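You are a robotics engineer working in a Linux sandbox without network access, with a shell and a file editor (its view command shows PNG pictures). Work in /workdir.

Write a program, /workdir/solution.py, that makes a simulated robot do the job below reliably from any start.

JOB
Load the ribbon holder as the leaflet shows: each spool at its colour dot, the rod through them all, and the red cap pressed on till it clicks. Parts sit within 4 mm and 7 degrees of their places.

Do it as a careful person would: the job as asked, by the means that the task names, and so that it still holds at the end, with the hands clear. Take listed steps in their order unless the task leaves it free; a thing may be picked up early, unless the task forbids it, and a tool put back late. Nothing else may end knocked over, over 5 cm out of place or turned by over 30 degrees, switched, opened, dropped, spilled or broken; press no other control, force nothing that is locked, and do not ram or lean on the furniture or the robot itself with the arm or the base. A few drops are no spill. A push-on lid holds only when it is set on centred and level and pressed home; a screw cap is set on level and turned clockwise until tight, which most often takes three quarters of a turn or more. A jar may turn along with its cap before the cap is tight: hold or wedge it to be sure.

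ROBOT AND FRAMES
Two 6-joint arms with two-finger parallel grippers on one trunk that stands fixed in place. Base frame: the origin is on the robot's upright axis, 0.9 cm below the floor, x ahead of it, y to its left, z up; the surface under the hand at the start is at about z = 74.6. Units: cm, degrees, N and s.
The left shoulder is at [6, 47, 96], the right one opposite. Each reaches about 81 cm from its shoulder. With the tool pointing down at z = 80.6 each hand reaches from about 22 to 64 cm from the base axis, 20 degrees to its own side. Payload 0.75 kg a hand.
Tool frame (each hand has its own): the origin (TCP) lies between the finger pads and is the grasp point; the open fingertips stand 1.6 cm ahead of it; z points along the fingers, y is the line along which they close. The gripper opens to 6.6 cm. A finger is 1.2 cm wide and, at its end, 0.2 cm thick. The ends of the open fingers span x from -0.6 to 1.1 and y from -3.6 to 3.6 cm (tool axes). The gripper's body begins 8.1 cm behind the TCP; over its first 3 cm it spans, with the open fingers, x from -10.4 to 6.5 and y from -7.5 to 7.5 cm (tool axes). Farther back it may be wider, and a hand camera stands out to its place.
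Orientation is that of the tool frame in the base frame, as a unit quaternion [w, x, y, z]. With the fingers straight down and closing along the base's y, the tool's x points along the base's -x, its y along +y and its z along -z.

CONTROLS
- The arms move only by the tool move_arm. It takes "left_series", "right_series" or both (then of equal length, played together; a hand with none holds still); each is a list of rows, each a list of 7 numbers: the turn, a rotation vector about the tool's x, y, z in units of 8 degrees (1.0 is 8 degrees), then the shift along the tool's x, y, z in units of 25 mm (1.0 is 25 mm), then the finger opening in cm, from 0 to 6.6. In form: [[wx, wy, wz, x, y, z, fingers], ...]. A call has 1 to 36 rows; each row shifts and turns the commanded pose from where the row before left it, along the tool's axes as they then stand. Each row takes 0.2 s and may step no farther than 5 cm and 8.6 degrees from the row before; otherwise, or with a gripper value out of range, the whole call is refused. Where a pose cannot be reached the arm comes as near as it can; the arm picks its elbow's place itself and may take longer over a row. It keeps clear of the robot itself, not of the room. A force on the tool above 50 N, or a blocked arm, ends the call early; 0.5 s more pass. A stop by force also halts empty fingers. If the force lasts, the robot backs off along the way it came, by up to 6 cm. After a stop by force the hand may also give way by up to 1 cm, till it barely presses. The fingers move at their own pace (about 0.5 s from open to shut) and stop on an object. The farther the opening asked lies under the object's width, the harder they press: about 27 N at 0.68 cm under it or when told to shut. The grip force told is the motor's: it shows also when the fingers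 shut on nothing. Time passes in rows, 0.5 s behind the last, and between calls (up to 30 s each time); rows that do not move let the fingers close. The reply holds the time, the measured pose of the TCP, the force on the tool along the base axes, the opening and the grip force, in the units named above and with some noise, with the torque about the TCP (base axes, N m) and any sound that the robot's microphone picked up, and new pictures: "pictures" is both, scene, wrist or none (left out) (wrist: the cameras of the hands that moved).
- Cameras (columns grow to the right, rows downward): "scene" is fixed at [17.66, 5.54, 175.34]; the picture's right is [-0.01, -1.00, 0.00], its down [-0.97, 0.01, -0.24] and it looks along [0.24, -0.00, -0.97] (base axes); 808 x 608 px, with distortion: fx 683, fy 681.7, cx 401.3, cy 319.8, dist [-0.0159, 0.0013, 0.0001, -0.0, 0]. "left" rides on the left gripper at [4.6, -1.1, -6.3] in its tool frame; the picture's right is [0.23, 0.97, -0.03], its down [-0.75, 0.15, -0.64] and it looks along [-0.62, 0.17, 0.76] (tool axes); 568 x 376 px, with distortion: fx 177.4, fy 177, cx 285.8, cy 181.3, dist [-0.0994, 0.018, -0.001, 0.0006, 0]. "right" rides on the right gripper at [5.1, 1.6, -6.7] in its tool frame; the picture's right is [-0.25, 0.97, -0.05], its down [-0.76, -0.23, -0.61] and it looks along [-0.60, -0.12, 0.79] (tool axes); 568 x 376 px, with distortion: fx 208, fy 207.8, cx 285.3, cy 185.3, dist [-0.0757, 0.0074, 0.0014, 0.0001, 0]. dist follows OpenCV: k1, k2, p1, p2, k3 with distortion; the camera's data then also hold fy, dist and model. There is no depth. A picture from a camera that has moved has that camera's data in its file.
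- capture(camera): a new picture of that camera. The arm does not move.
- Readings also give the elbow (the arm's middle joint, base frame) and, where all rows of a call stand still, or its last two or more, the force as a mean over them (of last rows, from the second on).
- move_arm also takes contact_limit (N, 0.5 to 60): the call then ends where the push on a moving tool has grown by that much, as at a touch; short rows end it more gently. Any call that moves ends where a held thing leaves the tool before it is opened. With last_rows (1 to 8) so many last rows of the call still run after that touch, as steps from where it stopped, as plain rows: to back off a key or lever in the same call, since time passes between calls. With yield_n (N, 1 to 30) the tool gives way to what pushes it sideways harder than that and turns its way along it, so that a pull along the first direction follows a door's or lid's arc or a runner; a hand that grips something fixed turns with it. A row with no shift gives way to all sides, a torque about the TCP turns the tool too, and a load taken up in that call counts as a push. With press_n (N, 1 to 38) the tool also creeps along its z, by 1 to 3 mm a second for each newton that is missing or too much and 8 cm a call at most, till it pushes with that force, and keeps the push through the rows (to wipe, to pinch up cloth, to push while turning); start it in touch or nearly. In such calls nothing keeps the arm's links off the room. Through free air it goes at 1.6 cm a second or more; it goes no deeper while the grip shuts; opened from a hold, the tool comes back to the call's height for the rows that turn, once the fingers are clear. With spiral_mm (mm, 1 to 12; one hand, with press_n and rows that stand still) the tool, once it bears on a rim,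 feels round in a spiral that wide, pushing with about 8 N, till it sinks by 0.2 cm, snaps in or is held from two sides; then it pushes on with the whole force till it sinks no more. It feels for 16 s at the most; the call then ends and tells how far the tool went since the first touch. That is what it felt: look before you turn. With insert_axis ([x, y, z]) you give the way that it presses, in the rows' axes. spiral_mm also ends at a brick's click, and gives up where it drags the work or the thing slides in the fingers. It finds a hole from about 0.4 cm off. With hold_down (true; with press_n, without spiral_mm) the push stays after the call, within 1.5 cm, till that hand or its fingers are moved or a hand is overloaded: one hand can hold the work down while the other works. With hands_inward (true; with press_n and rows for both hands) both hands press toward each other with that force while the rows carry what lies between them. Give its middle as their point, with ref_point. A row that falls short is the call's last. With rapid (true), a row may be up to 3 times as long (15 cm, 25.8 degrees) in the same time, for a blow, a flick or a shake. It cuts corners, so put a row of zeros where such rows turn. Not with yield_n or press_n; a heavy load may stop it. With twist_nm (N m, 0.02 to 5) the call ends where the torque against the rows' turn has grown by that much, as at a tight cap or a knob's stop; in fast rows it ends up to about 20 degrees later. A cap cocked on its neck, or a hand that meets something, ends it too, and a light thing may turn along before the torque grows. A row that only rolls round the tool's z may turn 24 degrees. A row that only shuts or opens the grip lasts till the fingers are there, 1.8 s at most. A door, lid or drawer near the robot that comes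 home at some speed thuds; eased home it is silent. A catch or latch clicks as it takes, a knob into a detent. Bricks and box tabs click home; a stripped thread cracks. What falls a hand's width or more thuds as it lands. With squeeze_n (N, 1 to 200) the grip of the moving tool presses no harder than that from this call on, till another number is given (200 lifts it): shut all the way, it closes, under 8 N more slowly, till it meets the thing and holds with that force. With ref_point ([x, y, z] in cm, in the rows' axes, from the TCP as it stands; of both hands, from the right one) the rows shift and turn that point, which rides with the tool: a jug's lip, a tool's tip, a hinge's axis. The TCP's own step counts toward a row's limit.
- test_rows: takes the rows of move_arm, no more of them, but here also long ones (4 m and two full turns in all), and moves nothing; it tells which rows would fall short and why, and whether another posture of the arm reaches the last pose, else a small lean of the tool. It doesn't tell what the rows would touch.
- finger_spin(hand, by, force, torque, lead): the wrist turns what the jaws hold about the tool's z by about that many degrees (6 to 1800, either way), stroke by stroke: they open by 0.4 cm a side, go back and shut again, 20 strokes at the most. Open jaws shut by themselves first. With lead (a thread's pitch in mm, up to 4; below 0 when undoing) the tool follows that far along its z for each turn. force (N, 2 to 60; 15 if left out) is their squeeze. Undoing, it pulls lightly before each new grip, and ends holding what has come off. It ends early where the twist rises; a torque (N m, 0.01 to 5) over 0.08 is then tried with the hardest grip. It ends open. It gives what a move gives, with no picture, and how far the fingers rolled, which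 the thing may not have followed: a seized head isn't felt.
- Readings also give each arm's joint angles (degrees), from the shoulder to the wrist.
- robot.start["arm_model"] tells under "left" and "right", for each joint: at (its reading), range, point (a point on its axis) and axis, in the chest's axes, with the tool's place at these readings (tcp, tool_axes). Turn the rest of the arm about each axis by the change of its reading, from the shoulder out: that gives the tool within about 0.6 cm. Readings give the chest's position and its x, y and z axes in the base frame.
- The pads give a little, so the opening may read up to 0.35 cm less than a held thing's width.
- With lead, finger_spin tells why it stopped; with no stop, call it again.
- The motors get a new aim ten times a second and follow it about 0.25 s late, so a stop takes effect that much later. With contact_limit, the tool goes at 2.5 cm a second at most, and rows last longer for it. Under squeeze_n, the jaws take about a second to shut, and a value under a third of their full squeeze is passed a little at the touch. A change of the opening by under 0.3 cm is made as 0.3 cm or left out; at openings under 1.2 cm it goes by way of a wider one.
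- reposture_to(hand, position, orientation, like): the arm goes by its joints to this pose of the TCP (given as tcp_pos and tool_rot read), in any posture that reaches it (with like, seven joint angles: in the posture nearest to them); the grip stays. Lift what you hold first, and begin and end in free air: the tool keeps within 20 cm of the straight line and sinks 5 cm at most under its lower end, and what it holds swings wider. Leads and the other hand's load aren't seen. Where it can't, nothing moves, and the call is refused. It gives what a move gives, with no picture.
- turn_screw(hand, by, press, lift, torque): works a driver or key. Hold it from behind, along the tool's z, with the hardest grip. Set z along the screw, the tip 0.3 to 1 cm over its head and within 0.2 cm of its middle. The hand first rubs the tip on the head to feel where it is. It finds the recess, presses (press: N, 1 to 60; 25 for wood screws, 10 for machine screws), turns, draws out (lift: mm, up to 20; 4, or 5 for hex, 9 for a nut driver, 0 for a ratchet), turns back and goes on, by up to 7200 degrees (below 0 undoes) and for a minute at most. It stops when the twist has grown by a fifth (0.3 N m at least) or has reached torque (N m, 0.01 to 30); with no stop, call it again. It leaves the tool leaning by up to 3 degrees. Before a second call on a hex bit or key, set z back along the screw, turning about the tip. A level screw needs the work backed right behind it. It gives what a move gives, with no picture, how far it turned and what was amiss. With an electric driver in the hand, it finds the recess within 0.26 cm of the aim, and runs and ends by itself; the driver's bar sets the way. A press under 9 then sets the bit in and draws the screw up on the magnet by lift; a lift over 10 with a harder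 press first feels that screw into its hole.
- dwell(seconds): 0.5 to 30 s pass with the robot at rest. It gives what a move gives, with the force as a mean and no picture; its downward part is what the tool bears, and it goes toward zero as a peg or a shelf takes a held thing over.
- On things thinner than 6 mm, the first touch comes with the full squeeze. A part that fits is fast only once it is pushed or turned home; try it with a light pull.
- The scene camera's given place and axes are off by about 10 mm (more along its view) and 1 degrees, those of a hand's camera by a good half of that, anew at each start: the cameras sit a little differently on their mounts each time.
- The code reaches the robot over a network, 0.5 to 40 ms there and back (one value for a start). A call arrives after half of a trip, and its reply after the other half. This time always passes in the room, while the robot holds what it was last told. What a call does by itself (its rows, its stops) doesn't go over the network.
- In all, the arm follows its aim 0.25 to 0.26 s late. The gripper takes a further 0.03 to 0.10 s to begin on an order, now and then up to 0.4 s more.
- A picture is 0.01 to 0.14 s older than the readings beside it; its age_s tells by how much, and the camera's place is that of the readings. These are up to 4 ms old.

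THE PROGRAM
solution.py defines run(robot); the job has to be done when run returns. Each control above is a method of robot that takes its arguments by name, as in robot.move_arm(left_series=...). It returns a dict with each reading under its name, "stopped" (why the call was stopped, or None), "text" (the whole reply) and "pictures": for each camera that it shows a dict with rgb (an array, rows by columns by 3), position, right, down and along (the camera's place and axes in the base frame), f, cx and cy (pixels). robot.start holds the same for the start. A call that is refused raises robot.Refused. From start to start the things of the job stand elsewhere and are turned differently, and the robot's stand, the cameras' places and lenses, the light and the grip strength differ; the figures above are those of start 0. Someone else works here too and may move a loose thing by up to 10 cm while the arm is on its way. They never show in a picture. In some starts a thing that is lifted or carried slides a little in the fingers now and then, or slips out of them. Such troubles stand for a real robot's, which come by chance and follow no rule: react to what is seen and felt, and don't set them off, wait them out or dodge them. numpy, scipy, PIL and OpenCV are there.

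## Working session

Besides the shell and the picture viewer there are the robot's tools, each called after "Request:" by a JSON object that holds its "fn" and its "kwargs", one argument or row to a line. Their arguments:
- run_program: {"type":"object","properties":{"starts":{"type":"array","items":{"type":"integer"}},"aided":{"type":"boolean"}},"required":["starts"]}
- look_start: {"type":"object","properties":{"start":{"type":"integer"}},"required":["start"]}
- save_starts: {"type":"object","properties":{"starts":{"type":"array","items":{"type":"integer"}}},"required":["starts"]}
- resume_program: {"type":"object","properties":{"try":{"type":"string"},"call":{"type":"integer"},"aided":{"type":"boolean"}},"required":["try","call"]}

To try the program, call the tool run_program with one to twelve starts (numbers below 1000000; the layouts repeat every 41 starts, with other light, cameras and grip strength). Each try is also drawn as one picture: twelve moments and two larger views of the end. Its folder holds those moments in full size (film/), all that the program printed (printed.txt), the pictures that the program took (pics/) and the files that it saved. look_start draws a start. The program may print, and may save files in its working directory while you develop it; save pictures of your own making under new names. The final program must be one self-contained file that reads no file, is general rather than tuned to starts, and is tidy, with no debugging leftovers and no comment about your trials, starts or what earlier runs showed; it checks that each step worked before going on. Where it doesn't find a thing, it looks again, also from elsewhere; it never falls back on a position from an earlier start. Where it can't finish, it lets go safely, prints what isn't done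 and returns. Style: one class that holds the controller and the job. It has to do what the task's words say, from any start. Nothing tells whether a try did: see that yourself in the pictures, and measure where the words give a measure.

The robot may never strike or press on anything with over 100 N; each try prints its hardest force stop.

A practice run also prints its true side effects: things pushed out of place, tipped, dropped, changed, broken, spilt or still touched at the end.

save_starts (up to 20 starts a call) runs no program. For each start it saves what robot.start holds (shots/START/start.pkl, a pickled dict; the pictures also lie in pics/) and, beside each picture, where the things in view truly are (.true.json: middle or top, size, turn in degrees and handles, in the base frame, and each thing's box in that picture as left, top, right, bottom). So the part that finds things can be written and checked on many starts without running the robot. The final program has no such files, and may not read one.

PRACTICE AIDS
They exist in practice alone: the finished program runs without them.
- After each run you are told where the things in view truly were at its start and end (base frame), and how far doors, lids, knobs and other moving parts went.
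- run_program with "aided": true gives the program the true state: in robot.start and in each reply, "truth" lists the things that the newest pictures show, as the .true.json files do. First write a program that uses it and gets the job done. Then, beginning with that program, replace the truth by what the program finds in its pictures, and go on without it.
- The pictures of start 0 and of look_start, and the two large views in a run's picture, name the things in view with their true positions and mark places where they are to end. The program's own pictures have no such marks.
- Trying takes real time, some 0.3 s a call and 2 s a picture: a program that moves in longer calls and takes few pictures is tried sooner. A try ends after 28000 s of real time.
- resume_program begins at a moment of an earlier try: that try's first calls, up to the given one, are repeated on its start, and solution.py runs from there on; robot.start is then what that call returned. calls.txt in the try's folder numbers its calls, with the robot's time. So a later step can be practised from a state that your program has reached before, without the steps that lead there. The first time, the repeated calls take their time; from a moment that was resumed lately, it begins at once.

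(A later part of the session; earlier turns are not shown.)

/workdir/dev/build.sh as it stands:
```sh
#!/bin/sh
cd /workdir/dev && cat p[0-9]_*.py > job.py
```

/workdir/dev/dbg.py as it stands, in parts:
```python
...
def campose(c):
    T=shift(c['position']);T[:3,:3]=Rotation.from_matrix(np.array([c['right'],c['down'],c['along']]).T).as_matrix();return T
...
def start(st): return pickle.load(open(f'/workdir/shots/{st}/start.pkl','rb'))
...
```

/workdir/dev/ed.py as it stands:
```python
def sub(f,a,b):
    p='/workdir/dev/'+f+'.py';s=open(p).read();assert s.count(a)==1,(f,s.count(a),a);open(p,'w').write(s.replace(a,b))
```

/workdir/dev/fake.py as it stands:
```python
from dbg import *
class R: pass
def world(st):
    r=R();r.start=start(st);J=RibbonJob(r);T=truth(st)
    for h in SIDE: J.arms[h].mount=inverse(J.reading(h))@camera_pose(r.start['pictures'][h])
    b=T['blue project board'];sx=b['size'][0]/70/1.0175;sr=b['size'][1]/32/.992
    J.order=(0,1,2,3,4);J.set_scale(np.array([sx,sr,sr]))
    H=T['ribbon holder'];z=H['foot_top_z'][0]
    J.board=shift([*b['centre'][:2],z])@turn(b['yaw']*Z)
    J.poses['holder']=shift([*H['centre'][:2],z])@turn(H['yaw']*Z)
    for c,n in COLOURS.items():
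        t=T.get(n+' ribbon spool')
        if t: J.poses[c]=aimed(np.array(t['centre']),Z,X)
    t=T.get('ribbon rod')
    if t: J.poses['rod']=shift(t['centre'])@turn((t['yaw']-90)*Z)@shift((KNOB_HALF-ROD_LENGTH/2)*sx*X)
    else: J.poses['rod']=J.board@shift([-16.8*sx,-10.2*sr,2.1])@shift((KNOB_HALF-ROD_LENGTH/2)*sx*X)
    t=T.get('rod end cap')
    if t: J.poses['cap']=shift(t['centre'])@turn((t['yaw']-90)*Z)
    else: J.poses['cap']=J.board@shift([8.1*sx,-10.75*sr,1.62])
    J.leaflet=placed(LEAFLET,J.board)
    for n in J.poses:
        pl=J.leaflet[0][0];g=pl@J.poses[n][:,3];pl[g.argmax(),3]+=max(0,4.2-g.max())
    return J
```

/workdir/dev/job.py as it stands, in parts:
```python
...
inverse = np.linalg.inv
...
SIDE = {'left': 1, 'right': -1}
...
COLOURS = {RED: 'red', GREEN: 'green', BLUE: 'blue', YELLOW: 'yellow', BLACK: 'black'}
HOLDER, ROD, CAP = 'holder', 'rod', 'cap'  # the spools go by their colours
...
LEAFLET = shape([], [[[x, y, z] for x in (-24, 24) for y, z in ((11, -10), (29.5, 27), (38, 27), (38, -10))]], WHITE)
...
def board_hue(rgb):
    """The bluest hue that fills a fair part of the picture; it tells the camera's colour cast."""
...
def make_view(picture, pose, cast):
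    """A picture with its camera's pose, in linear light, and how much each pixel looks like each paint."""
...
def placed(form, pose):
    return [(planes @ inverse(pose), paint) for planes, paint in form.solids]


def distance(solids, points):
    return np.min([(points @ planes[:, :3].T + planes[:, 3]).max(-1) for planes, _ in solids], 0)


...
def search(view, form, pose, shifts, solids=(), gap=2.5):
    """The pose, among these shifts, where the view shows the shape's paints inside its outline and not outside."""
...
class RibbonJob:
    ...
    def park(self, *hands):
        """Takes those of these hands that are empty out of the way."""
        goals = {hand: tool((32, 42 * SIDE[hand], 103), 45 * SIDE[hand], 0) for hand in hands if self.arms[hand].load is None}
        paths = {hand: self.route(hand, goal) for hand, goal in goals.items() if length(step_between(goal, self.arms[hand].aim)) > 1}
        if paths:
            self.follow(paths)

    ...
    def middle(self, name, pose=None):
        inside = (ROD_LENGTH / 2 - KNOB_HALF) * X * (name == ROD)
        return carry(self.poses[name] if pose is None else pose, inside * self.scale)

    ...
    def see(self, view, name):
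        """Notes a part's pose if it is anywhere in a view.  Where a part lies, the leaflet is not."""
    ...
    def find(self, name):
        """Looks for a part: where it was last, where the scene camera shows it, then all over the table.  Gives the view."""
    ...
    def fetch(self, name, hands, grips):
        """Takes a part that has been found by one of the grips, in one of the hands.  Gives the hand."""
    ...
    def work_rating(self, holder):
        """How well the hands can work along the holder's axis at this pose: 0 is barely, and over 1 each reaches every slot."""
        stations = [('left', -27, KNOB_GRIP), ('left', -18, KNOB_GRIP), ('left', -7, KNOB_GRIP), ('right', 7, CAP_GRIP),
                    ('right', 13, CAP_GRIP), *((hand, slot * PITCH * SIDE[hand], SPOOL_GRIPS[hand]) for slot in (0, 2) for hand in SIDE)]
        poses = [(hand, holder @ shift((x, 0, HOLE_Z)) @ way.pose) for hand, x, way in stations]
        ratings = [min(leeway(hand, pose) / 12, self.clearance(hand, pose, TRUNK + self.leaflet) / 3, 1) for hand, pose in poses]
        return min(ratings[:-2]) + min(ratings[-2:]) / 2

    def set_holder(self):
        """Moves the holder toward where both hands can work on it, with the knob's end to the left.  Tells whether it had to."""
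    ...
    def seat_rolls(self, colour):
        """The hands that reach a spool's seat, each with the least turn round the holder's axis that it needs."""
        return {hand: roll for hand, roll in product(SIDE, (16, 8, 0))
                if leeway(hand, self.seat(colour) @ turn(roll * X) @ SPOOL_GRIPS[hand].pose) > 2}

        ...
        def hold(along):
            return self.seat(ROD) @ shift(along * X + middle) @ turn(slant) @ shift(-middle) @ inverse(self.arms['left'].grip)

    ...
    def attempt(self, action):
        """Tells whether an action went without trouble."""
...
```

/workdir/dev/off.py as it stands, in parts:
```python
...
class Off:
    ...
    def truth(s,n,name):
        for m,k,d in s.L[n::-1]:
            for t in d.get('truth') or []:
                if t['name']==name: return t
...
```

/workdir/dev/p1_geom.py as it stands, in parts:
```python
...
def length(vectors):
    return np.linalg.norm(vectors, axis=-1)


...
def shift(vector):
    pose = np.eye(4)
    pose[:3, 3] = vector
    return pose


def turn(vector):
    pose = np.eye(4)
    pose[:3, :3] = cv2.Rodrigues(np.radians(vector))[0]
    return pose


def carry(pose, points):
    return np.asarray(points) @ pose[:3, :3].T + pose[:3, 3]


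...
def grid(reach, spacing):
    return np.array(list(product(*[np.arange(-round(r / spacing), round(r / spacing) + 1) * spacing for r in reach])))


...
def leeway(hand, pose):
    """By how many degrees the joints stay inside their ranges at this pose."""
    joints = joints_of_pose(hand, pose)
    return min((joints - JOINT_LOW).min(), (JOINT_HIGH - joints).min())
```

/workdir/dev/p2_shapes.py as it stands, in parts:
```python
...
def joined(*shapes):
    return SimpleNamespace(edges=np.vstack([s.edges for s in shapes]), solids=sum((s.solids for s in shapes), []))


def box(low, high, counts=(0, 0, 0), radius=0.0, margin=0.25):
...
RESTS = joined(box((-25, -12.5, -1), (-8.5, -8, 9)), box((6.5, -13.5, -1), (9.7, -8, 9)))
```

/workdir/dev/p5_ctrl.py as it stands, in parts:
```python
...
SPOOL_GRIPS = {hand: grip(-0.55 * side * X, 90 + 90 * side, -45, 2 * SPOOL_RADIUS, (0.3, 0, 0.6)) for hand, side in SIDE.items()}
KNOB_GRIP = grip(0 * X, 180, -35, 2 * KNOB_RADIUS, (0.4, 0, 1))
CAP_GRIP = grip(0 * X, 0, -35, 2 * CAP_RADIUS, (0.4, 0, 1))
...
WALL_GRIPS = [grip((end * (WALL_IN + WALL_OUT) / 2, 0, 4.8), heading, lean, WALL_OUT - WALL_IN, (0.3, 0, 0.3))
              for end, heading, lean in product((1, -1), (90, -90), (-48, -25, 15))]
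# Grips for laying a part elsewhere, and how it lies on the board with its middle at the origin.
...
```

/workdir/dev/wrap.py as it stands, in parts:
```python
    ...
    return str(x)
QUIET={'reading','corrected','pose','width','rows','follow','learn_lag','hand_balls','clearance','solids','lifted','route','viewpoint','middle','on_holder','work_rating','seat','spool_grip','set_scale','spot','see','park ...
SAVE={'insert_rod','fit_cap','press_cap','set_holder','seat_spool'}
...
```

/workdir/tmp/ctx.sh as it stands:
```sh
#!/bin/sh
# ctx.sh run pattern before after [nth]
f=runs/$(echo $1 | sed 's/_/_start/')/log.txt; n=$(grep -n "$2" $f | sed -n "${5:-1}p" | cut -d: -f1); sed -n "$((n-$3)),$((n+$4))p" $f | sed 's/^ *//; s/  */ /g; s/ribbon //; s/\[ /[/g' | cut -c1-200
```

```bash
cd /workdir && cat > tmp/mc3.py <<'E'
import sys,time;sys.path.insert(0,'dev');sys.path.insert(0,'tmp')
from plan import *
for st in (9,50,3,44,2,43,17,58):
    T=truth(st);print(st,[(T[n]['centre'],T[n]['yaw'],T[n]['size']) for n in('ribbon holder','blue project board')],T['red ribbon spool']['centre'])
J=world(9);holder=shift((50.7,-.6,70.3))@turn(-90*Z)
stations = [('left', -27, KNOB_GRIP), ('left', -18, KNOB_GRIP), ('left', -7, KNOB_GRIP), ('right', 7, CAP_GRIP),
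                    ('right', 13, CAP_GRIP), *((hand, slot * PITCH * SIDE[hand], SPOOL_GRIPS[hand]) for slot in (0, 2) for hand in SIDE)]
for roll in (0,8,16): print(roll,[round(leeway(h,holder@shift((x,0,HOLE_Z))@turn(roll*X)@w.pose)) for h,x,w in stations])
E
OMP_NUM_THREADS=1 python3 tmp/mc3.py
```

```text
9 [([51.8, -8.6, 73.2], -84.0, [15.7, 7.1, 5.8]), ([53.7, -2.1, 71.0], -90.0, [73.3, 30.9, 2.6])] [54.5, -23.3, 71.4]
50 [([51.8, -8.6, 73.2], -84.0, [15.7, 7.1, 5.8]), ([53.7, -2.1, 71.0], -90.0, [73.3, 30.9, 2.6])] [54.5, -23.3, 71.4]
3 [([48.7, -2.3, 72.1], 101.0, [14.8, 7.5, 6.1]), ([51.6, -4.1, 69.8], -87.0, [69.2, 32.6, 2.7])] [59.5, 19.8, 70.1]
44 [([48.7, -2.3, 72.1], 101.0, [14.8, 7.5, 6.1]), ([51.6, -4.1, 69.8], -87.0, [69.2, 32.6, 2.7])] [59.5, 19.8, 70.1]
2 [([50.6, -0.9, 78.7], -84.0, [15.2, 7.4, 6.1]), ([51.6, 3.4, 76.4], -89.0, [71.3, 32.2, 2.7])] [39.9, -17.0, 76.7]
43 [([50.6, -0.9, 78.7], -84.0, [15.2, 7.4, 6.1]), ([51.6, 3.4, 76.4], -89.0, [71.3, 32.2, 2.7])] [39.9, -17.0, 76.7]
17 [([44.8, -3.1, 75.1], -41.0, [14.7, 7.3, 6.0]), ([48.0, -2.6, 72.9], -47.0, [68.6, 31.7, 2.7])] [65.0, -16.5, 73.1]
58 [([44.8, -3.1, 75.1], -41.0, [14.7, 7.3, 6.0]), ([48.0, -2.6, 72.9], -47.0, [68.6, 31.7, 2.7])] [65.0, -16.5, 73.1]
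0 [24, 20, 13, 14, 18, 5, 6, -4, -1]
8 [25, 21, 16, 17, 20, 8, 9, 1, 3]
16 [19, 14, 10, 10, 12, 10, 11, 4, 5]
```

```bash
cd /workdir && sed -i 's/(90, -90), (-48, -25, 15))\]/(90, -90), (-48, -25, 10, 35))]/' dev/p5_ctrl.py && sh dev/build.sh && cat > tmp/mc2.py <<'E'
import sys,time,copy;sys.path.insert(0,'dev')
from fake import *
rng=np.random.default_rng(1);cnt={}
for st in range(int(sys.argv[1]),40,2):
    J=world(st);J.find=lambda n:None;out=[]
    def pick(hand,name,way,hold): a=J.arms[hand];a.load,a.grip=name,inverse(way.pose);out.append(f'{hand[0]}:{str(name)[0]}({leeway(hand,hold):.0f})')
    def put(hand,hold): a=J.arms[hand];J.poses[a.load]=hold@a.grip;a.load=None
    J.pick,J.put_down=pick,put;P0=dict(J.poses)
    def sethold():
        for k in range(5):
            if not J.set_holder(): return
        raise RuntimeError('loop')
    sethold();P1=dict(J.poses);print(st,out,round(J.work_rating(P1[HOLDER]),1),flush=True)
    for name in P0:
        for rep in range(6 if name==HOLDER else 3):
            J.poses=dict(P0 if name==HOLDER else P1);a=rng.uniform(0,360);out.clear()
            for arm in J.arms.values(): arm.load=None
            P=shift(turn(a*Z)[:3,0]*rng.uniform(5,10))@J.poses[name];pts=carry(P,J.shapes[name].edges[::3,:3])
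            if name in(ROD,CAP): P[2,3]=J.board[2,3]+1.1
            if abs(carry(inverse(J.board),P[:3,3])[1])>(14 if name==HOLDER else 17) or any(distance(placed(J.shapes[o],J.poses[o]),pts).min()<0.5 for o in J.poses if o!=name): continue
            J.poses[name]=P;k='spool' if name in COLOURS else name;cnt[k]=cnt.get(k,0)+1
            J.leaflet=placed(LEAFLET,J.board)
            for n in J.poses: pl=J.leaflet[0][0];g=pl@J.poses[n][:,3];pl[g.argmax(),3]+=max(0,4.2-g.max())
            try:
                if name==HOLDER: sethold()
                elif name==ROD: J.fetch(ROD,['left'],[KNOB_GRIP])
                elif name==CAP: J.fetch(CAP,['right'],[CAP_GRIP])
                else: J.fetch(name,J.seat_rolls(name),list(SPOOL_GRIPS.values()))
            except RuntimeError as e: print('  FAIL',st,name,round(a),J.middle(name,P).round(),e,out,flush=True)
print(cnt)
E
export OMP_NUM_THREADS=1; timeout 570 python3 tmp/mc2.py 0 > tmp/a0.txt & timeout 570 python3 tmp/mc2.py 1 > tmp/a1.txt; wait; cat tmp/a0.txt tmp/a1.txt | cut -c1-200
```

```text
0 ['r:h(11)'] 1.5
2 ['r:h(20)'] 1.3
4 ['r:h(24)'] 1.5
  FAIL 4 rod 106 [22. 23. 73.] the rod is out of reach []
  FAIL 4 rod 189 [19. 13. 73.] the rod is out of reach []
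6 ['r:h(19)'] 1.5
8 ['l:h(14)'] 1.5
10 ['r:3(17)', 'r:h(17)'] 1.5
12 ['l:h(20)'] 1.5
14 ['r:h(28)'] 1.5
16 ['r:h(16)'] 1.5
18 ['r:h(28)'] 1.5
20 ['r:h(8)'] 1.5
22 ['r:h(23)'] 1.5
24 ['l:h(22)'] 1.5
  FAIL 24 rod 155 [19. 24. 71.] the rod is out of reach []
  FAIL 24 rod 235 [19. 13. 71.] the rod is out of reach []
26 ['r:h(22)'] 1.5
28 ['r:h(30)'] 1.5
30 ['l:h(20)'] 1.5
32 ['r:h(17)', 'r:h(17)'] 1.5
34 ['r:h(18)'] 1.5
36 ['r:3(20)', 'l:h(24)'] 1.5
38 ['r:h(30)'] 1.5
{'holder': 87, 'spool': 237, 'rod': 44, 'cap': 36}
1 ['r:h(36)'] 1.5
3 ['r:h(13)', 'r:h(8)'] 0.6
  FAIL 3 4 94 [61. -7. 70.] the black spool is out of reach []
5 ['r:h(13)'] 1.3
7 ['r:h(20)'] 1.5
9 ['r:h(18)'] 0.2
11 ['r:h(19)'] 1.5
13 [] 1.5
15 ['r:h(30)'] 1.5
17 ['l:h(12)'] 1.0
19 ['r:h(12)'] 1.5
  FAIL 19 1 30 [63. -1. 76.] the green spool is out of reach []
21 ['l:h(21)'] 1.5
23 ['l:h(18)'] 1.5
25 ['r:h(24)'] 1.5
27 [] 1.5
29 ['l:h(16)'] 1.5
31 ['r:h(13)', 'r:h(12)'] 1.5
33 ['r:h(23)'] 1.5
35 ['r:h(18)'] 1.5
37 ['r:h(5)'] 1.5
39 ['l:h(20)'] 1.4
{'holder': 88, 'spool': 236, 'rod': 46, 'cap': 41}
```

Request:
{"fn": "run_program", "kwargs": {
  "starts": [2,9,8,12,16,20,37,39,32,36,25,29],
  "aided": true
}}

```text
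start 2: the program ran to its end; ended at 742 s after 343 calls; force stops 0; side effects: none; picture: runs/014_start2/film.png
truly, at the start (base frame, cm): ribbon holder middle [50.6, -0.9, 78.7], turned -84.0 degrees; red ribbon spool middle [39.9, -17.0, 76.7], turned 23.0 degrees; black ribbon spool middle [60.0, -28.3, 76.7], turned -119.0 degrees; green ribbon spool middle [58.1, 32.0, 76.7], turned 148.0 degrees; yellow ribbon spool middle [44.4, -30.2, 76.7], turned -174.0 degrees; blue ribbon spool middle [55.3, 23.9, 76.7], turned 104.0 degrees; ribbon rod middle [40.9, 20.3, 77.8], turned 1.0 degrees; rod end cap middle [41.0, -5.1, 77.3], turned 1.0 degrees; blue project board middle [51.6, 3.4, 76.4], turned -89.0 degrees
truly, at the end (base frame, cm): ribbon holder middle [51.4, -1.5, 78.7], turned -84.0 degrees; red ribbon spool middle [50.9, 3.5, 79.6], turned 6.0 degrees; black ribbon spool middle [51.2, 0.9, 79.7], turned -174.0 degrees; green ribbon spool middle [51.4, -1.6, 79.6], turned -174.0 degrees; yellow ribbon spool middle [51.7, -4.0, 79.6], turned 6.0 degrees; blue ribbon spool middle [52.0, -6.5, 79.6], turned -174.0 degrees; ribbon rod middle [51.4, -1.3, 79.6], turned 6.0 degrees; rod end cap middle [52.3, -9.7, 79.6], turned 6.0 degrees
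The holder is loaded.
calls 343 real 711 cpu 31 sim 742.2

start 9: the program ran to its end; ended at 479 s after 127 calls; force stops 0; side effects: none; picture: runs/014_start9/film.png
truly, at the start (base frame, cm): ribbon holder middle [51.8, -8.6, 73.2], turned -84.0 degrees; red ribbon spool middle [54.5, -23.3, 71.4], turned 133.0 degrees; black ribbon spool middle [39.5, -15.6, 71.4], turned -141.0 degrees; yellow ribbon spool middle [61.8, 30.5, 71.4], turned -74.0 degrees; green ribbon spool middle [66.5, -16.6, 71.4], turned 34.0 degrees; blue ribbon spool middle [68.9, 19.6, 71.4], turned -115.0 degrees; ribbon rod middle [43.9, 15.5, 72.3], turned 0.0 degrees; rod end cap middle [43.3, -10.6, 71.9], turned 0.0 degrees; blue project board middle [53.7, -2.1, 71.0], turned -90.0 degrees
truly, at the end (base frame, cm): ribbon holder middle [52.8, -0.1, 73.2], turned -91.0 degrees; red ribbon spool middle [54.5, -23.3, 71.4], turned 133.0 degrees; black ribbon spool middle [39.5, -15.6, 71.4], turned -141.0 degrees; yellow ribbon spool middle [61.8, 30.5, 71.4], turned -74.0 degrees; green ribbon spool middle [66.5, -16.6, 71.4], turned 34.0 degrees; blue ribbon spool middle [68.9, 19.6, 71.4], turned -115.0 degrees; ribbon rod middle [43.9, 15.5, 72.3], turned 0.0 degrees; rod end cap middle [43.3, -10.6, 71.9], turned 0.0 degrees
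Trouble: the red spool is out of reach.
Trouble: the red spool is out of reach.
Trouble: the red spool is out of reach.
Trouble: the red spool is out of reach.
Trouble: the red spool is out of reach.
Trouble: the red spool is out of reach.
Trouble: the red spool is out of reach.
Trouble: the red spool is out of reach.
Trouble: the red spool is out of reach.
Trouble: the red spool is out of reach.
Trouble: the red spool is out of reach.
Trouble: the red spool is out of reach.
Not fitted: red spool, green spool, blue spool, yellow spool, black spool, rod, cap.
calls 127 real 434 cpu 114 sim 479.4

start 8: the program ran to its end; ended at 783 s after 350 calls; force stops 0; side effects: none; picture: runs/014_start8/film.png
truly, at the start (base frame, cm): ribbon holder middle [45.7, 8.0, 80.2], turned 77.0 degrees; red ribbon spool middle [48.8, -21.1, 78.2], turned -16.0 degrees; yellow ribbon spool middle [54.0, 38.9, 78.2], turned -122.0 degrees; black ribbon spool middle [50.0, 29.1, 78.2], turned 85.0 degrees; green ribbon spool middle [55.8, -12.2, 78.2], turned 168.0 degrees; blue ribbon spool middle [37.1, -16.4, 78.2], turned 103.0 degrees; ribbon rod middle [36.0, 21.9, 79.3], turned 4.0 degrees; rod end cap middle [37.3, -2.8, 78.8], turned 4.0 degrees; blue project board middle [47.7, 6.1, 77.9], turned -86.0 degrees
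truly, at the end (base frame, cm): ribbon holder middle [47.0, 0.2, 80.2], turned -92.0 degrees; red ribbon spool middle [47.2, 5.0, 81.2], turned -2.0 degrees; yellow ribbon spool middle [47.1, 2.6, 81.3], turned -2.0 degrees; black ribbon spool middle [47.0, 0.3, 81.2], turned 178.0 degrees; green ribbon spool middle [47.0, -2.2, 81.2], turned -2.0 degrees; blue ribbon spool middle [46.9, -4.6, 81.2], turned -2.0 degrees; ribbon rod middle [47.1, 0.6, 81.2], turned -2.0 degrees; rod end cap middle [46.8, -7.6, 81.2], turned 178.0 degrees
The holder is loaded.
calls 350 real 750 cpu 30 sim 782.5

start 12: the program ran to its end; ended at 816 s after 381 calls; force stops 0; side effects: none; picture: runs/014_start12/film.png
truly, at the start (base frame, cm): ribbon holder middle [37.8, 9.6, 76.2], turned 93.0 degrees; red ribbon spool middle [49.1, -7.7, 74.2], turned -160.0 degrees; yellow ribbon spool middle [42.0, 22.8, 74.2], turned 97.0 degrees; blue ribbon spool middle [43.3, 41.1, 74.2], turned -46.0 degrees; green ribbon spool middle [42.8, -13.6, 74.2], turned 106.0 degrees; black ribbon spool middle [31.0, -13.4, 74.2], turned -4.0 degrees; ribbon rod middle [29.3, 22.9, 75.3], turned -176.0 degrees; rod end cap middle [30.7, -3.1, 74.8], turned 4.0 degrees; blue project board middle [40.8, 6.2, 73.9], turned -86.0 degrees; leaflet middle [66.6, 8.1, 85.8], turned -86.0 degrees
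truly, at the end (base frame, cm): ribbon holder middle [39.1, 6.7, 76.2], turned -94.0 degrees; red ribbon spool middle [39.4, 11.7, 77.1], turned -4.0 degrees; yellow ribbon spool middle [39.2, 9.2, 77.1], turned -4.0 degrees; blue ribbon spool middle [39.1, 6.6, 77.1], turned 176.0 degrees; green ribbon spool middle [38.9, 4.1, 77.1], turned -4.0 degrees; black ribbon spool middle [38.7, 1.6, 77.1], turned 176.0 degrees; ribbon rod middle [39.1, 7.1, 77.1], turned -4.0 degrees; rod end cap middle [38.5, -1.6, 77.1], turned -4.0 degrees
The holder is loaded.
calls 381 real 805 cpu 30 sim 816.0

start 16: the program ran to its end; ended at 805 s after 378 calls; force stops 0; side effects: none; picture: runs/014_start16/film.png
truly, at the start (base frame, cm): ribbon holder middle [46.2, -5.5, 78.0], turned -178.0 degrees; red ribbon spool middle [37.1, -22.1, 76.0], turned 177.0 degrees; black ribbon spool middle [51.6, -16.5, 76.0], turned -29.0 degrees; green ribbon spool middle [52.9, 11.6, 76.0], turned 149.0 degrees; yellow ribbon spool middle [49.2, 28.3, 76.0], turned 168.0 degrees; blue ribbon spool middle [49.8, -36.9, 76.0], turned -65.0 degrees; ribbon rod middle [31.2, 11.3, 77.1], turned -178.0 degrees; rod end cap middle [31.5, -13.7, 76.6], turned 2.0 degrees; blue project board middle [42.0, -5.2, 75.8], turned -88.0 degrees; leaflet middle [67.9, -4.2, 87.7], turned -88.0 degrees
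truly, at the end (base frame, cm): ribbon holder middle [43.9, -2.2, 78.0], turned -92.0 degrees; red ribbon spool middle [44.1, 2.7, 79.0], turned 178.0 degrees; black ribbon spool middle [44.0, 0.3, 79.0], turned 178.0 degrees; green ribbon spool middle [43.9, -2.3, 79.0], turned -2.0 degrees; yellow ribbon spool middle [43.8, -4.7, 79.0], turned 178.0 degrees; blue ribbon spool middle [43.7, -7.1, 79.0], turned 178.0 degrees; ribbon rod middle [43.9, -1.8, 79.0], turned -2.0 degrees; rod end cap middle [43.6, -10.2, 79.0], turned -2.0 degrees
Trouble: the black spool is not where it was.
The holder is loaded.
calls 378 real 765 cpu 35 sim 805.1

start 20: the program did not end by itself; ended at 93 s after 38 calls; force stops 0; side effects: none; picture: runs/014_start20/film.png
truly, at the start (base frame, cm): ribbon holder middle [48.7, -4.6, 81.7], turned 1.0 degrees; red ribbon spool middle [33.0, -14.7, 79.7], turned -45.0 degrees; green ribbon spool middle [52.0, -27.0, 79.7], turned -149.0 degrees; blue ribbon spool middle [34.6, -26.2, 79.7], turned -82.0 degrees; yellow ribbon spool middle [57.0, 16.0, 79.7], turned -113.0 degrees; black ribbon spool middle [55.2, 30.3, 79.7], turned -12.0 degrees; ribbon rod middle [36.4, 21.3, 80.8], turned 174.0 degrees; rod end cap middle [33.3, -4.1, 80.4], turned -6.0 degrees; blue project board middle [45.1, 3.1, 79.5], turned -96.0 degrees; leaflet middle [71.1, 0.5, 91.4], turned -96.0 degrees
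truly, at the end (base frame, cm): ribbon holder middle [48.7, -4.6, 81.7], turned 1.0 degrees; red ribbon spool middle [33.0, -14.7, 79.7], turned -45.0 degrees; green ribbon spool middle [52.0, -27.0, 79.7], turned -149.0 degrees; blue ribbon spool middle [34.6, -26.2, 79.7], turned -82.0 degrees; yellow ribbon spool middle [57.0, 16.0, 79.7], turned -113.0 degrees; black ribbon spool middle [55.2, 30.3, 79.7], turned -12.0 degrees; ribbon rod middle [36.4, 21.3, 80.8], turned 174.0 degrees; rod end cap middle [33.3, -4.1, 80.4], turned -6.0 degrees; blue project board middle [45.1, 3.1, 79.5], turned -96.0 degrees; leaflet middle [71.1, 0.5, 91.4], turned -96.0 degrees

start 37: the program ran to its end; ended at 780 s after 354 calls; force stops 0; side effects: none; picture: runs/014_start37/film.png
truly, at the start (base frame, cm): ribbon holder middle [45.8, 3.5, 73.2], turned 176.0 degrees; red ribbon spool middle [55.1, -12.6, 71.3], turned 41.0 degrees; yellow ribbon spool middle [47.0, 21.7, 71.3], turned 166.0 degrees; green ribbon spool middle [35.3, -11.7, 71.3], turned -7.0 degrees; black ribbon spool middle [39.5, -22.5, 71.3], turned -54.0 degrees; blue ribbon spool middle [45.8, 34.4, 71.3], turned 99.0 degrees; ribbon rod middle [28.6, 22.2, 72.3], turned 7.0 degrees; rod end cap middle [31.1, -3.2, 71.8], turned 6.0 degrees; blue project board middle [40.5, 6.3, 71.0], turned -83.0 degrees; leaflet middle [70.3, 3.2, 82.9], turned -87.0 degrees
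truly, at the end (base frame, cm): ribbon holder middle [43.2, -0.7, 73.2], turned -90.0 degrees; red ribbon spool middle [43.2, 4.3, 74.1], turned 0.0 degrees; yellow ribbon spool middle [43.2, 1.8, 74.1], turned 180.0 degrees; green ribbon spool middle [43.2, -0.7, 74.1], turned 180.0 degrees; black ribbon spool middle [43.2, -3.2, 74.1], turned 180.0 degrees; blue ribbon spool middle [43.2, -5.7, 74.1], turned 180.0 degrees; ribbon rod middle [43.2, -0.3, 74.1], turned 0.0 degrees
The holder is loaded.
calls 354 real 754 cpu 30 sim 779.5

start 39: the program ran to its end; ended at 760 s after 352 calls; force stops 0; side effects: none; picture: runs/014_start39/film.png
truly, at the start (base frame, cm): ribbon holder middle [45.0, 3.8, 72.4], turned -74.0 degrees; red ribbon spool middle [30.8, -23.0, 70.4], turned -113.0 degrees; yellow ribbon spool middle [55.2, 17.1, 70.4], turned 140.0 degrees; black ribbon spool middle [54.7, -13.6, 70.4], turned 16.0 degrees; blue ribbon spool middle [46.9, -24.9, 70.4], turned 71.0 degrees; green ribbon spool middle [50.2, 30.9, 70.4], turned 133.0 degrees; ribbon rod middle [34.8, 14.3, 71.5], turned 0.0 degrees; rod end cap middle [34.2, -11.8, 71.0], turned 0.0 degrees; blue project board middle [45.1, -3.3, 70.1], turned -90.0 degrees; leaflet middle [73.5, -6.4, 82.0], turned -91.0 degrees
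truly, at the end (base frame, cm): ribbon holder middle [43.2, -0.8, 72.3], turned -91.0 degrees; red ribbon spool middle [43.3, 4.4, 73.4], turned 179.0 degrees; yellow ribbon spool middle [43.2, 1.8, 73.3], turned 179.0 degrees; black ribbon spool middle [43.2, -0.7, 73.3], turned 179.0 degrees; blue ribbon spool middle [43.1, -3.2, 73.3], turned -1.0 degrees; green ribbon spool middle [43.1, -5.9, 73.3], turned -1.0 degrees; ribbon rod middle [43.2, -0.5, 73.4], turned -1.0 degrees; rod end cap middle [43.0, -9.1, 73.4], turned 179.0 degrees
The holder is loaded.
calls 352 real 714 cpu 28 sim 759.8

start 32: the program ran to its end; ended at 825 s after 375 calls; force stops 0; side effects: none; picture: runs/014_start32/film.png
truly, at the start (base frame, cm): ribbon holder middle [43.4, 0.0, 73.1], turned 73.0 degrees; red ribbon spool middle [55.8, -19.6, 71.2], turned -81.0 degrees; blue ribbon spool middle [42.0, -19.1, 71.2], turned 104.0 degrees; yellow ribbon spool middle [46.0, 27.4, 71.2], turned -27.0 degrees; black ribbon spool middle [50.2, 13.6, 71.2], turned 115.0 degrees; green ribbon spool middle [45.5, -25.8, 71.2], turned 109.0 degrees; ribbon rod middle [33.8, 15.3, 72.3], turned 3.0 degrees; rod end cap middle [34.7, -9.2, 71.8], turned 3.0 degrees; blue project board middle [44.6, -0.6, 70.9], turned -87.0 degrees
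truly, at the end (base frame, cm): ribbon holder middle [42.5, -0.8, 73.1], turned -92.0 degrees; red ribbon spool middle [42.6, 4.0, 74.0], turned 178.0 degrees; blue ribbon spool middle [42.5, 1.6, 74.0], turned -2.0 degrees; yellow ribbon spool middle [42.5, -0.7, 74.0], turned -2.0 degrees; black ribbon spool middle [42.4, -3.2, 74.0], turned -2.0 degrees; green ribbon spool middle [42.4, -5.5, 74.0], turned -2.0 degrees; ribbon rod middle [42.5, -0.4, 74.1], turned -1.0 degrees; rod end cap middle [42.3, -8.6, 74.0], turned 178.0 degrees
The holder is loaded.
calls 375 real 805 cpu 32 sim 824.7

start 36: the program ran to its end; ended at 926 s after 410 calls; force stops 0; side effects: none; picture: runs/014_start36/film.png
truly, at the start (base frame, cm): ribbon holder middle [50.8, 3.1, 80.4], turned -178.0 degrees; red ribbon spool middle [62.5, -10.6, 78.6], turned 9.0 degrees; green ribbon spool middle [57.3, 18.9, 78.6], turned 159.0 degrees; yellow ribbon spool middle [49.2, -5.4, 78.6], turned -30.0 degrees; black ribbon spool middle [58.2, -24.0, 78.6], turned 39.0 degrees; blue ribbon spool middle [54.6, 37.1, 78.6], turned 20.0 degrees; ribbon rod middle [38.2, 19.7, 79.6], turned 4.0 degrees; rod end cap middle [39.3, -6.3, 79.1], turned 4.0 degrees; blue project board middle [49.0, 2.8, 78.3], turned -86.0 degrees
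truly, at the end (base frame, cm): ribbon holder middle [49.1, -0.4, 80.4], turned -93.0 degrees; red ribbon spool middle [49.4, 4.7, 81.3], turned 177.0 degrees; green ribbon spool middle [49.3, 2.1, 81.3], turned -3.0 degrees; yellow ribbon spool middle [49.1, -0.4, 81.3], turned -3.0 degrees; black ribbon spool middle [49.0, -2.9, 81.3], turned 177.0 degrees; blue ribbon spool middle [48.8, -5.6, 81.3], turned -3.0 degrees; ribbon rod middle [49.1, 0.0, 81.3], turned -3.0 degrees; rod end cap middle [48.6, -8.7, 81.3], turned -3.0 degrees
Trouble: the holder is not where it was.
The holder is loaded.
calls 410 real 890 cpu 36 sim 926.1

start 25: the program ran to its end; ended at 855 s after 399 calls; force stops 0; side effects: none; picture: runs/014_start25/film.png
truly, at the start (base frame, cm): ribbon holder middle [50.0, -7.5, 77.4], turned 12.0 degrees; red ribbon spool middle [49.8, -35.1, 75.4], turned -165.0 degrees; black ribbon spool middle [58.9, -27.7, 75.4], turned 173.0 degrees; green ribbon spool middle [35.4, -26.8, 75.4], turned -25.0 degrees; yellow ribbon spool middle [51.6, 25.4, 75.4], turned -26.0 degrees; blue ribbon spool middle [49.5, 13.6, 75.4], turned -172.0 degrees; ribbon rod middle [35.4, 9.1, 76.5], turned 6.0 degrees; rod end cap middle [37.5, -16.2, 76.0], turned 6.0 degrees; blue project board middle [47.4, -6.8, 75.1], turned -84.0 degrees
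truly, at the end (base frame, cm): ribbon holder middle [43.8, -1.5, 77.4], turned -90.0 degrees; red ribbon spool middle [43.8, 3.5, 78.4], turned 0.0 degrees; black ribbon spool middle [43.8, 1.0, 78.4], turned -180.0 degrees; green ribbon spool middle [43.8, -1.5, 78.4], turned 0.0 degrees; yellow ribbon spool middle [43.8, -4.0, 78.4], turned -180.0 degrees; blue ribbon spool middle [43.8, -6.5, 78.4], turned 0.0 degrees; ribbon rod middle [43.8, -1.1, 78.4], turned 0.0 degrees; rod end cap middle [43.8, -9.6, 78.4], turned 0.0 degrees
Trouble: the red spool is not where it was.
The holder is loaded.
calls 399 real 848 cpu 36 sim 855.1

start 29: the program ran to its end; ended at 1004 s after 426 calls; force stops 0; side effects: none; picture: runs/014_start29/film.png
truly, at the start (base frame, cm): ribbon holder middle [47.6, 8.6, 77.8], turned 8.0 degrees; red ribbon spool middle [57.3, -10.6, 75.9], turned -27.0 degrees; yellow ribbon spool middle [48.4, -18.5, 75.9], turned -84.0 degrees; blue ribbon spool middle [47.0, 33.7, 75.9], turned 71.0 degrees; green ribbon spool middle [35.8, -14.3, 75.9], turned -73.0 degrees; black ribbon spool middle [53.1, 19.2, 75.9], turned 39.0 degrees; ribbon rod middle [33.1, 19.4, 77.0], turned -174.0 degrees; rod end cap middle [35.2, -5.7, 76.5], turned 6.0 degrees; blue project board middle [44.8, 3.5, 75.6], turned -84.0 degrees; leaflet middle [72.3, 10.7, 87.6], turned -84.0 degrees
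truly, at the end (base frame, cm): ribbon holder middle [44.3, 3.0, 77.8], turned -90.0 degrees; red ribbon spool middle [44.3, 7.9, 78.8], turned -180.0 degrees; yellow ribbon spool middle [44.3, 5.4, 78.8], turned -180.0 degrees; blue ribbon spool middle [44.3, 2.9, 78.8], turned -180.0 degrees; green ribbon spool middle [44.4, 0.5, 78.8], turned -180.0 degrees; black ribbon spool middle [44.4, -1.9, 78.8], turned -180.0 degrees; ribbon rod middle [44.3, 3.4, 78.8], turned 0.0 degrees; rod end cap middle [44.4, -5.0, 78.8], turned 0.0 degrees
Trouble: the cap cannot be gripped.
The holder is loaded.
calls 426 real 925 cpu 37 sim 1004.1
```

```bash
cd /workdir && ls -la runs/014_start20; cat runs/014_start20/printed.txt; tail -12 runs/014_start20/log.txt | cut -c1-200; tail -3 runs/014_start20/calls.txt; free -m; df -h /workdir | tail -1; cat /sys/fs/cgroup/memory.max /sys/fs/cgroup/memory.peak /sys/fs/cgroup/memory.events 2>/dev/null; dmesg 2>/dev/null | tail -3
```

```text
total 1252
drwxr-xr-x  5 agent agent    4096 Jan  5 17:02 .
drwxr-xr-x 54 agent agent    4096 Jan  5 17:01 ..
-rw-r--r--  1 agent agent     707 Jan  1  1970 calls.txt
drwxr-xr-x  2 agent agent    4096 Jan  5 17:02 dbg
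drwxr-xr-x  2 agent agent    4096 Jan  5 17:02 film
-rw-r--r--  1 agent agent 1239830 Jan  1  1970 film.png
-rw-r--r--  1 agent agent    8618 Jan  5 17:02 log.txt
drwxr-xr-x  2 agent agent    4096 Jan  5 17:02 pics
-rw-r--r--  1 agent agent       0 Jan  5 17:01 printed.txt
-rw-r--r--  1 agent agent      93 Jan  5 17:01 solution.py
        fit 17 c35 holder 213 0.97 at [48.61 -3.9  79.49] ax 1.9/1.0 d [ 0.18 -0.98  0.52 -0.23  0.27  0.43] err [-0.09  0.7   0.77] true yaw 1.0 tilt 0
        [35] adjust(.)
           1.0176180079613504 [-1.66 -0.1  -0.3   2.71  2.05 -2.22] [ 0.37  0.09 -0.35  0.51 -1.24 -0.84] [48.81 -4.09 78.92]
        [35] look_at(right,[48.81 -4.09 80.92],22,-90,-35,0)
            [35] play(.)
            [36] play(.)
          [35] travel(right,[ 50.84 -10.2   92.66]) ..37 miss [0.11 0.02 0.06] [0.02 0.32 0.49] F [-9.2, -5.2, -0.1]
          [37] play(.)
        fit 18 c38 holder 209 0.98 at [48.87 -4.05 79.23] ax 1.4/-0.1 d [0.41 0.12 0.   0.06 0.04 0.31] err [0.17 0.55 0.51] true yaw 1.0 tilt 0
        [38] adjust(.)
           1.017535170550347 [-1.66 -0.06 -0.32  2.71  2.03 -2.23] [ 0.38  0.09 -0.33  0.46 -1.25 -0.83] [48.82 -4.1  78.89]
        [38] find_board(.)
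36 86.8 s move_arm
37 92.0 s move_arm
38 92.7 s move_arm
               total        used        free      shared  buff/cache   available
Mem:            3983         357        3219          13         636        3625
Swap:              0           0           0
/dev/vda        252G  6.1G   76G   8% /
```

```bash
cd /workdir && sh tmp/ctx.sh 014_9 "RAISED the red" 48 1 1 | cut -c1-170
```

```text
[57] slide(right,[52.1 -15.03 75.3 ],0.50) ..58 miss [0.04 -0.08 0. ] [0.19 -0.02 0.01] F [-8.5, -5.5, 3.6]
[58] play(.)
[58] open_to(right,0,0.40) -> 0.97
[59] put_down(right,[52.2 -7.12 75.34])
[59] play(.)
~[60] holder [51.8, -8.5, 73.2] -> [51.1, -9.0, 74.8] yaw -85.0 tilt 1
[59] slide(right,[52.1 -15.03 78.3 ]) ..60 miss [-0.55 -0.61 -1.22] [-0.76 -1.74 0.48] F [8.7, 7.9, -10.1]
[60] play(.)
~[61] holder [51.1, -9.0, 74.8] -> [52.1, -0.9, 74.1] yaw -91.0 tilt 2
[60] travel(right,[52.2 -7.12 77.34]) ..61 miss [-0.46 -0.4 -0.86] [-0.78 -0.75 -0.43] F [-0.3, -2.6, -0.4]
[61] play(.)
~[62] holder [52.1, -0.9, 74.1] -> [52.7, -0.1, 73.2] yaw -91.0 tilt 0
[61] slide(right,[52.2 -7.12 75.09],0.40) ..62 miss [0.16 0.37 0.29] [0.28 0.03 0.25] F [-10.8, -10.8, 2.1]
[62] relax(right)
[62] play(.)
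[63] release(right)
[63] play(.)
[63] open_to(right,2.57,0.31) -> 2.59
[64] play(.)
[64] slide(right,[51.51 -6.76 80.2 ]) ..65 miss [-0.2 -0.14 -0.46] [-0.4 -0.41 -0.02] F [10.6, 9.4, -4.1]
set_holder -> True
[65] missing()
[65] find(holder)
[65] look_at(right,[52.65 -0.15 72.4 ],20)
[65] play(.)
[66] play(.)
[65] travel(right,[54.81 -4.55 83.88]) ..67 miss [-0. 0.14 -0.1 ] [0.29 0.05 0.48] F [-9.4, -5.4, 0.4]
[67] play(.)
fit 50 c68 holder 260 0.97 at [52.65 0.02 70.29] ax -90.1/-0.3 d [0.16 -0.08 0.13 -0.17 0. -0.17] err [-0.15 0.12 -0.02] true yaw -91.0 tilt 0
find -> .
[68] stays(.,cap)
stays -> False
[68] stays(.,rod)
stays -> False
missing -> [0, 2, 3, 4, 1, 'rod', 'cap']
[68] set_holder()
set_holder -> False
[68] seat_spool(0)
[68] find(0)
[68] look_at(right,[54.59 -23. 72.4 ],20)
[68] play(.)
[68] travel(right,[56.76 -27.4 83.88]) ..69 miss [-0.18 -0.05 -0.05] [-0.62 0.16 0.01] F [13.9, 1.2, -3.1]
[69] play(.)
fit 51 c70 red spool 155 0.97 at [54.49 -23.21 71.36] ax 50.8/89.8 d [0. -0.67 -1.78 -0.28 0.22 -0.1 ] err [-0.01 0.09 -0.04] true yaw 133.0 tilt 0
find -> .
[70] fetch(0,.,.)
[70] lay_ready(0,.,.)
[70] relocate(0,.,.,None)
RAISED the red spool is out of reach in relocate
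Trouble: the red spool is out of reach.
```

```bash
cd /workdir && sed -i "s/'in_place','at_home'/'in_place','at_home','play','stays'/" dev/wrap.py; grep -h "^scale" runs/01[024]_*/log.txt runs/009*/log.txt | python3 -c "
import sys,re,numpy as np
for l in sys.stdin:
    m=re.search(r'board \[(.*?)\] (\S+) \((\S+), (\S+), (\[.*?\]), (\S+),',l);e=np.array(m[1].split(),float)[:2]-eval(m[5])[:2];a=np.radians(float(m[6]))
    print('dx %.1f dy %.1f dyaw %.1f  s %.2f %.2f'%(e@[np.cos(a),np.sin(a)],e@[-np.sin(a),np.cos(a)],float(m[2])-float(m[6]),float(m[3]),float(m[4])),end=' | ')
"; echo; cat dev/off.py | head -50
```

```text
dx 1.2 dy -0.3 dyaw 0.2  s 0.97 0.98 | dx 0.1 dy 0.8 dyaw -0.8  s 1.00 1.00 | dx -2.9 dy -0.1 dyaw -0.1  s 0.97 1.03 | dx 0.2 dy 0.2 dyaw -0.5  s 1.01 1.02 | dx -0.6 dy -0.1 dyaw 0.1  s 1.00 1.03 | dx -2.3 dy 0.1 dyaw -0.5  s 0.97 0.96 | dx 0.6 dy -0.3 dyaw -1.4  s 1.01 0.98 | dx -2.9 dy -0.5 dyaw 1.0  s 0.96 1.00 | dx 1.2 dy -0.1 dyaw 0.0  s 1.00 1.01 | dx 0.2 dy -0.3 dyaw -0.2  s 1.00 1.01 | dx -2.0 dy 0.5 dyaw -0.6  s 1.02 1.01 | dx 0.3 dy 2.4 dyaw -1.1  s 1.03 0.97 | dx -2.1 dy 0.4 dyaw -1.4  s 1.02 1.01 | dx 1.4 dy -0.2 dyaw -1.8  s 0.99 1.01 | dx 1.3 dy -0.1 dyaw -0.0  s 1.00 1.01 | dx -2.2 dy -0.7 dyaw 0.5  s 1.00 1.02 | dx 1.4 dy 0.4 dyaw 0.3  s 0.99 0.99 | dx -0.2 dy 0.5 dyaw 0.5  s 0.97 0.97 | dx -2.2 dy -0.2 dyaw 0.2  s 1.03 0.96 | dx 0.9 dy 0.3 dyaw -1.4  s 1.01 0.98 | dx 0.3 dy -0.2 dyaw -0.5  s 1.03 1.02 | dx -0.2 dy -0.1 dyaw 0.5  s 0.97 1.04 | dx -0.0 dy 1.9 dyaw -0.7  s 1.03 0.97 | dx 0.4 dy 0.3 dyaw -0.1  s 0.96 0.96 | dx 0.4 dy 1.8 dyaw -0.5  s 0.97 0.99 | dx 2.1 dy -0.3 dyaw -0.6  s 1.01 1.03 | dx -0.0 dy -0.2 dyaw 1.3  s 0.98 0.96 | dx 0.3 dy -0.4 dyaw -0.2  s 1.00 0.96 | dx -0.4 dy -1.2 dyaw 0.0  s 1.04 1.00 | 
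"""Offline access to the views of a logged run."""
from dbg import *
import glob,re
class Rb: pass
class Off:
    def __init__(s,run,state=None):
        s.L=pickle.load(open(f'/workdir/runs/{run}/log.pkl','rb'));r=Rb();r.start=s.L[0][2];r.start.setdefault('pictures',{});s.J=J=RibbonJob(r)
        st=sorted(glob.glob(f'/workdir/runs/{run}/state_*.pkl'),key=lambda f:int(re.findall(r'state_(\d+)',f)[0]))
        J.__dict__.update(pickle.load(open(st[-1] if state is None else f'/workdir/runs/{run}/state_{state}.pkl','rb')));J.set_scale(J.scale)
    def view(s,n,hand=None):
        J=s.J;J.reply=s.L[n][2];hand=hand or next(h for h in SIDE if h in J.reply['pictures']);arm=J.arms[hand]
        v=make_view(J.reply['pictures'][hand],J.pose(hand)@arm.mount,J.casts[hand]);v.hand,v.reading=hand,J.reading(hand)
        v.blinds=sum((placed(finger_shape(J.width(side)),J.pose(side)) for side in SIDE),[]);return v
    def truth(s,n,name):
        for m,k,d in s.L[n::-1]:
            for t in d.get('truth') or []:
                if t['name']==name: return t
    def shots(s): return [n for n,(m,k,d) in enumerate(s.L) if n and any(h in (d.get('pictures') or {}) for h in SIDE)]
```

```bash
cd /workdir && sed -n 112,122p dev/p2_shapes.py; cat > tmp/e.py <<'E'
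import sys; sys.path.insert(0,'/workdir/dev')
from ed import sub
sub('p2_shapes','''RESTS = joined(box((-25, -12.5, -1), (-8.5, -8, 9)), box((6.5, -13.5, -1), (9.7, -8, 9)))
''','''RESTS = joined(box((-25, -12.5, -1), (-8.5, -8.5, 9)), box((6.5, -13.5, -1), (9.7, -8.5, 9)))
RESTING = {ROD: np.array([-16.8, -10.2, 2.1]), CAP: np.array([8.1, -10.75, 1.6])}
''')
sub('p7_calib','''        self.board = shift(patch.place + holder[2, 3] * Z) @ turn((patch.heading % 180 - 180) * Z)
        self.leaflet = placed(LEAFLET, self.board)
''','''        self.set_board(shift(patch.place + holder[2, 3] * Z) @ turn((patch.heading % 180 - 180) * Z))
''')
sub('p7_calib','''    def find_board(self, views):''','''    def set_board(self, pose):
        self.board, self.leaflet = pose, placed(LEAFLET, pose)

    def find_board(self, views):''')
sub('p7_calib','''        for name in [*COLOURS, ROD, CAP]:
            if not any(self.see(view, name) for view in views[::-2]):
                self.attempt(lambda: self.find(name))
''','''        self.find_parts(views[::-2])
''')
sub('p7_calib','''    def survey(self):''','''    def find_parts(self, views):
        """Notes where the loose parts lie.  Those that lie on their rests tell the board's place better than its edges do."""
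        for name in (ROD, CAP, *COLOURS):
            found = any(self.see(view, name) for view in views) or self.attempt(self.find, name)
            if found and name in RESTING:
                miss = (self.middle(name) - carry(self.board, RESTING[name] * self.scale)) * [1, 1, 0]
                if length(miss) < 4.5:
                    self.set_board(shift(miss) @ self.board)

    def survey(self):''')
sub('p9_job','''    def attempt(self, action):
        """Tells whether an action went without trouble."""
        try:
            action()''','''    def attempt(self, action, *arguments):
        """Tells whether an action went without trouble."""
        try:
            action(*arguments)''')
sub('p9_job','self.attempt(lambda: self.park(*SIDE))','self.attempt(self.park, *SIDE)')
sub('p8_grip','''        poses, margin = [], 1 if name == HOLDER else 4
        for place, heading in product(grid((24, 12, 0), 1.5), headings):''','''        poses, (off_rests, off_edges) = [], {HOLDER: (0.9, 1), ROD: (4.5, 5.5), CAP: (4.5, 5.5)}.get(name, (2.5, 1))
        for place, heading in product(grid((24, 12, 0), 1.25), headings):''')
sub('p8_grip','''< 16.5 - 1.5 * margin and distance(RESTS.solids, points).min() > margin:''','''< 16 - off_edges and distance(RESTS.solids, points).min() > off_rests:''')
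E
python3 tmp/e.py && sh dev/build.sh; cat > tmp/mem.py <<'E'
import sys,resource;sys.path.insert(0,'dev')
from fake import *
m=lambda:resource.getrusage(0).ru_maxrss//1024
print(m());S=start(20);p=S['pictures']['left'];v=make_view(p,campose(p),board_hue(p['rgb']))
print({k:(x.dtype,x.nbytes>>20) for k,x in vars(v).items() if hasattr(x,'nbytes') and x.nbytes>1e5},m())
V=[make_view(p,campose(p),board_hue(p['rgb'])) for _ in range(17)];print(m());J=world(20);J.find_board(V);print(m())
R=[]
for st in range(40):
    J=world(st);T=truth(st)
    if 'rod end cap' in T and 'ribbon rod' in T: R.append(np.r_[carry(inverse(J.board),J.middle(ROD))/J.scale,carry(inverse(J.board),J.middle(CAP))/J.scale])
print(np.min(R,0),np.max(R,0))
E
OMP_NUM_THREADS=1 python3 tmp/mem.py
```

```text
SHADE = 0.04  # round parts darken toward their outline, so they look this much smaller
ROD_SHAPE = joined(drum(-KNOB_HALF, KNOB_HALF - SHADE, KNOB_RADIUS - 1.5 * SHADE, WOOD, (0.3, 0.3), 36, 12),
                   drum(0, ROD_LENGTH - KNOB_HALF, ROD_RADIUS - SHADE, WOOD, (0.1, 0.3), 10, 48))
CAP_SHAPE = drum(SHADE - CAP_HALF, CAP_HALF - SHADE, CAP_RADIUS - SHADE, RED, (0.1, 0.4), 36, 14)
# The room that the leaflet and the rests of rod and cap may take, in the board's frame.
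LEAFLET = shape([], [[[x, y, z] for x in (-24, 24) for y, z in ((11, -10), (29.5, 27), (38, 27), (38, -10))]], WHITE)
RESTS = joined(box((-25, -12.5, -1), (-8.5, -8, 9)), box((6.5, -13.5, -1), (9.7, -8, 9)))


114
{'paints': (dtype('float32'), 6), 'hue': (dtype('float32'), 1), 'brightness': (dtype('float32'), 0), 'light': (dtype('float32'), 2)} 135
348
395
[-17.26 -10.31   2.02   8.15 -10.78   1.54] [-16.97  -9.99   2.19   8.41 -10.44   1.69]
```

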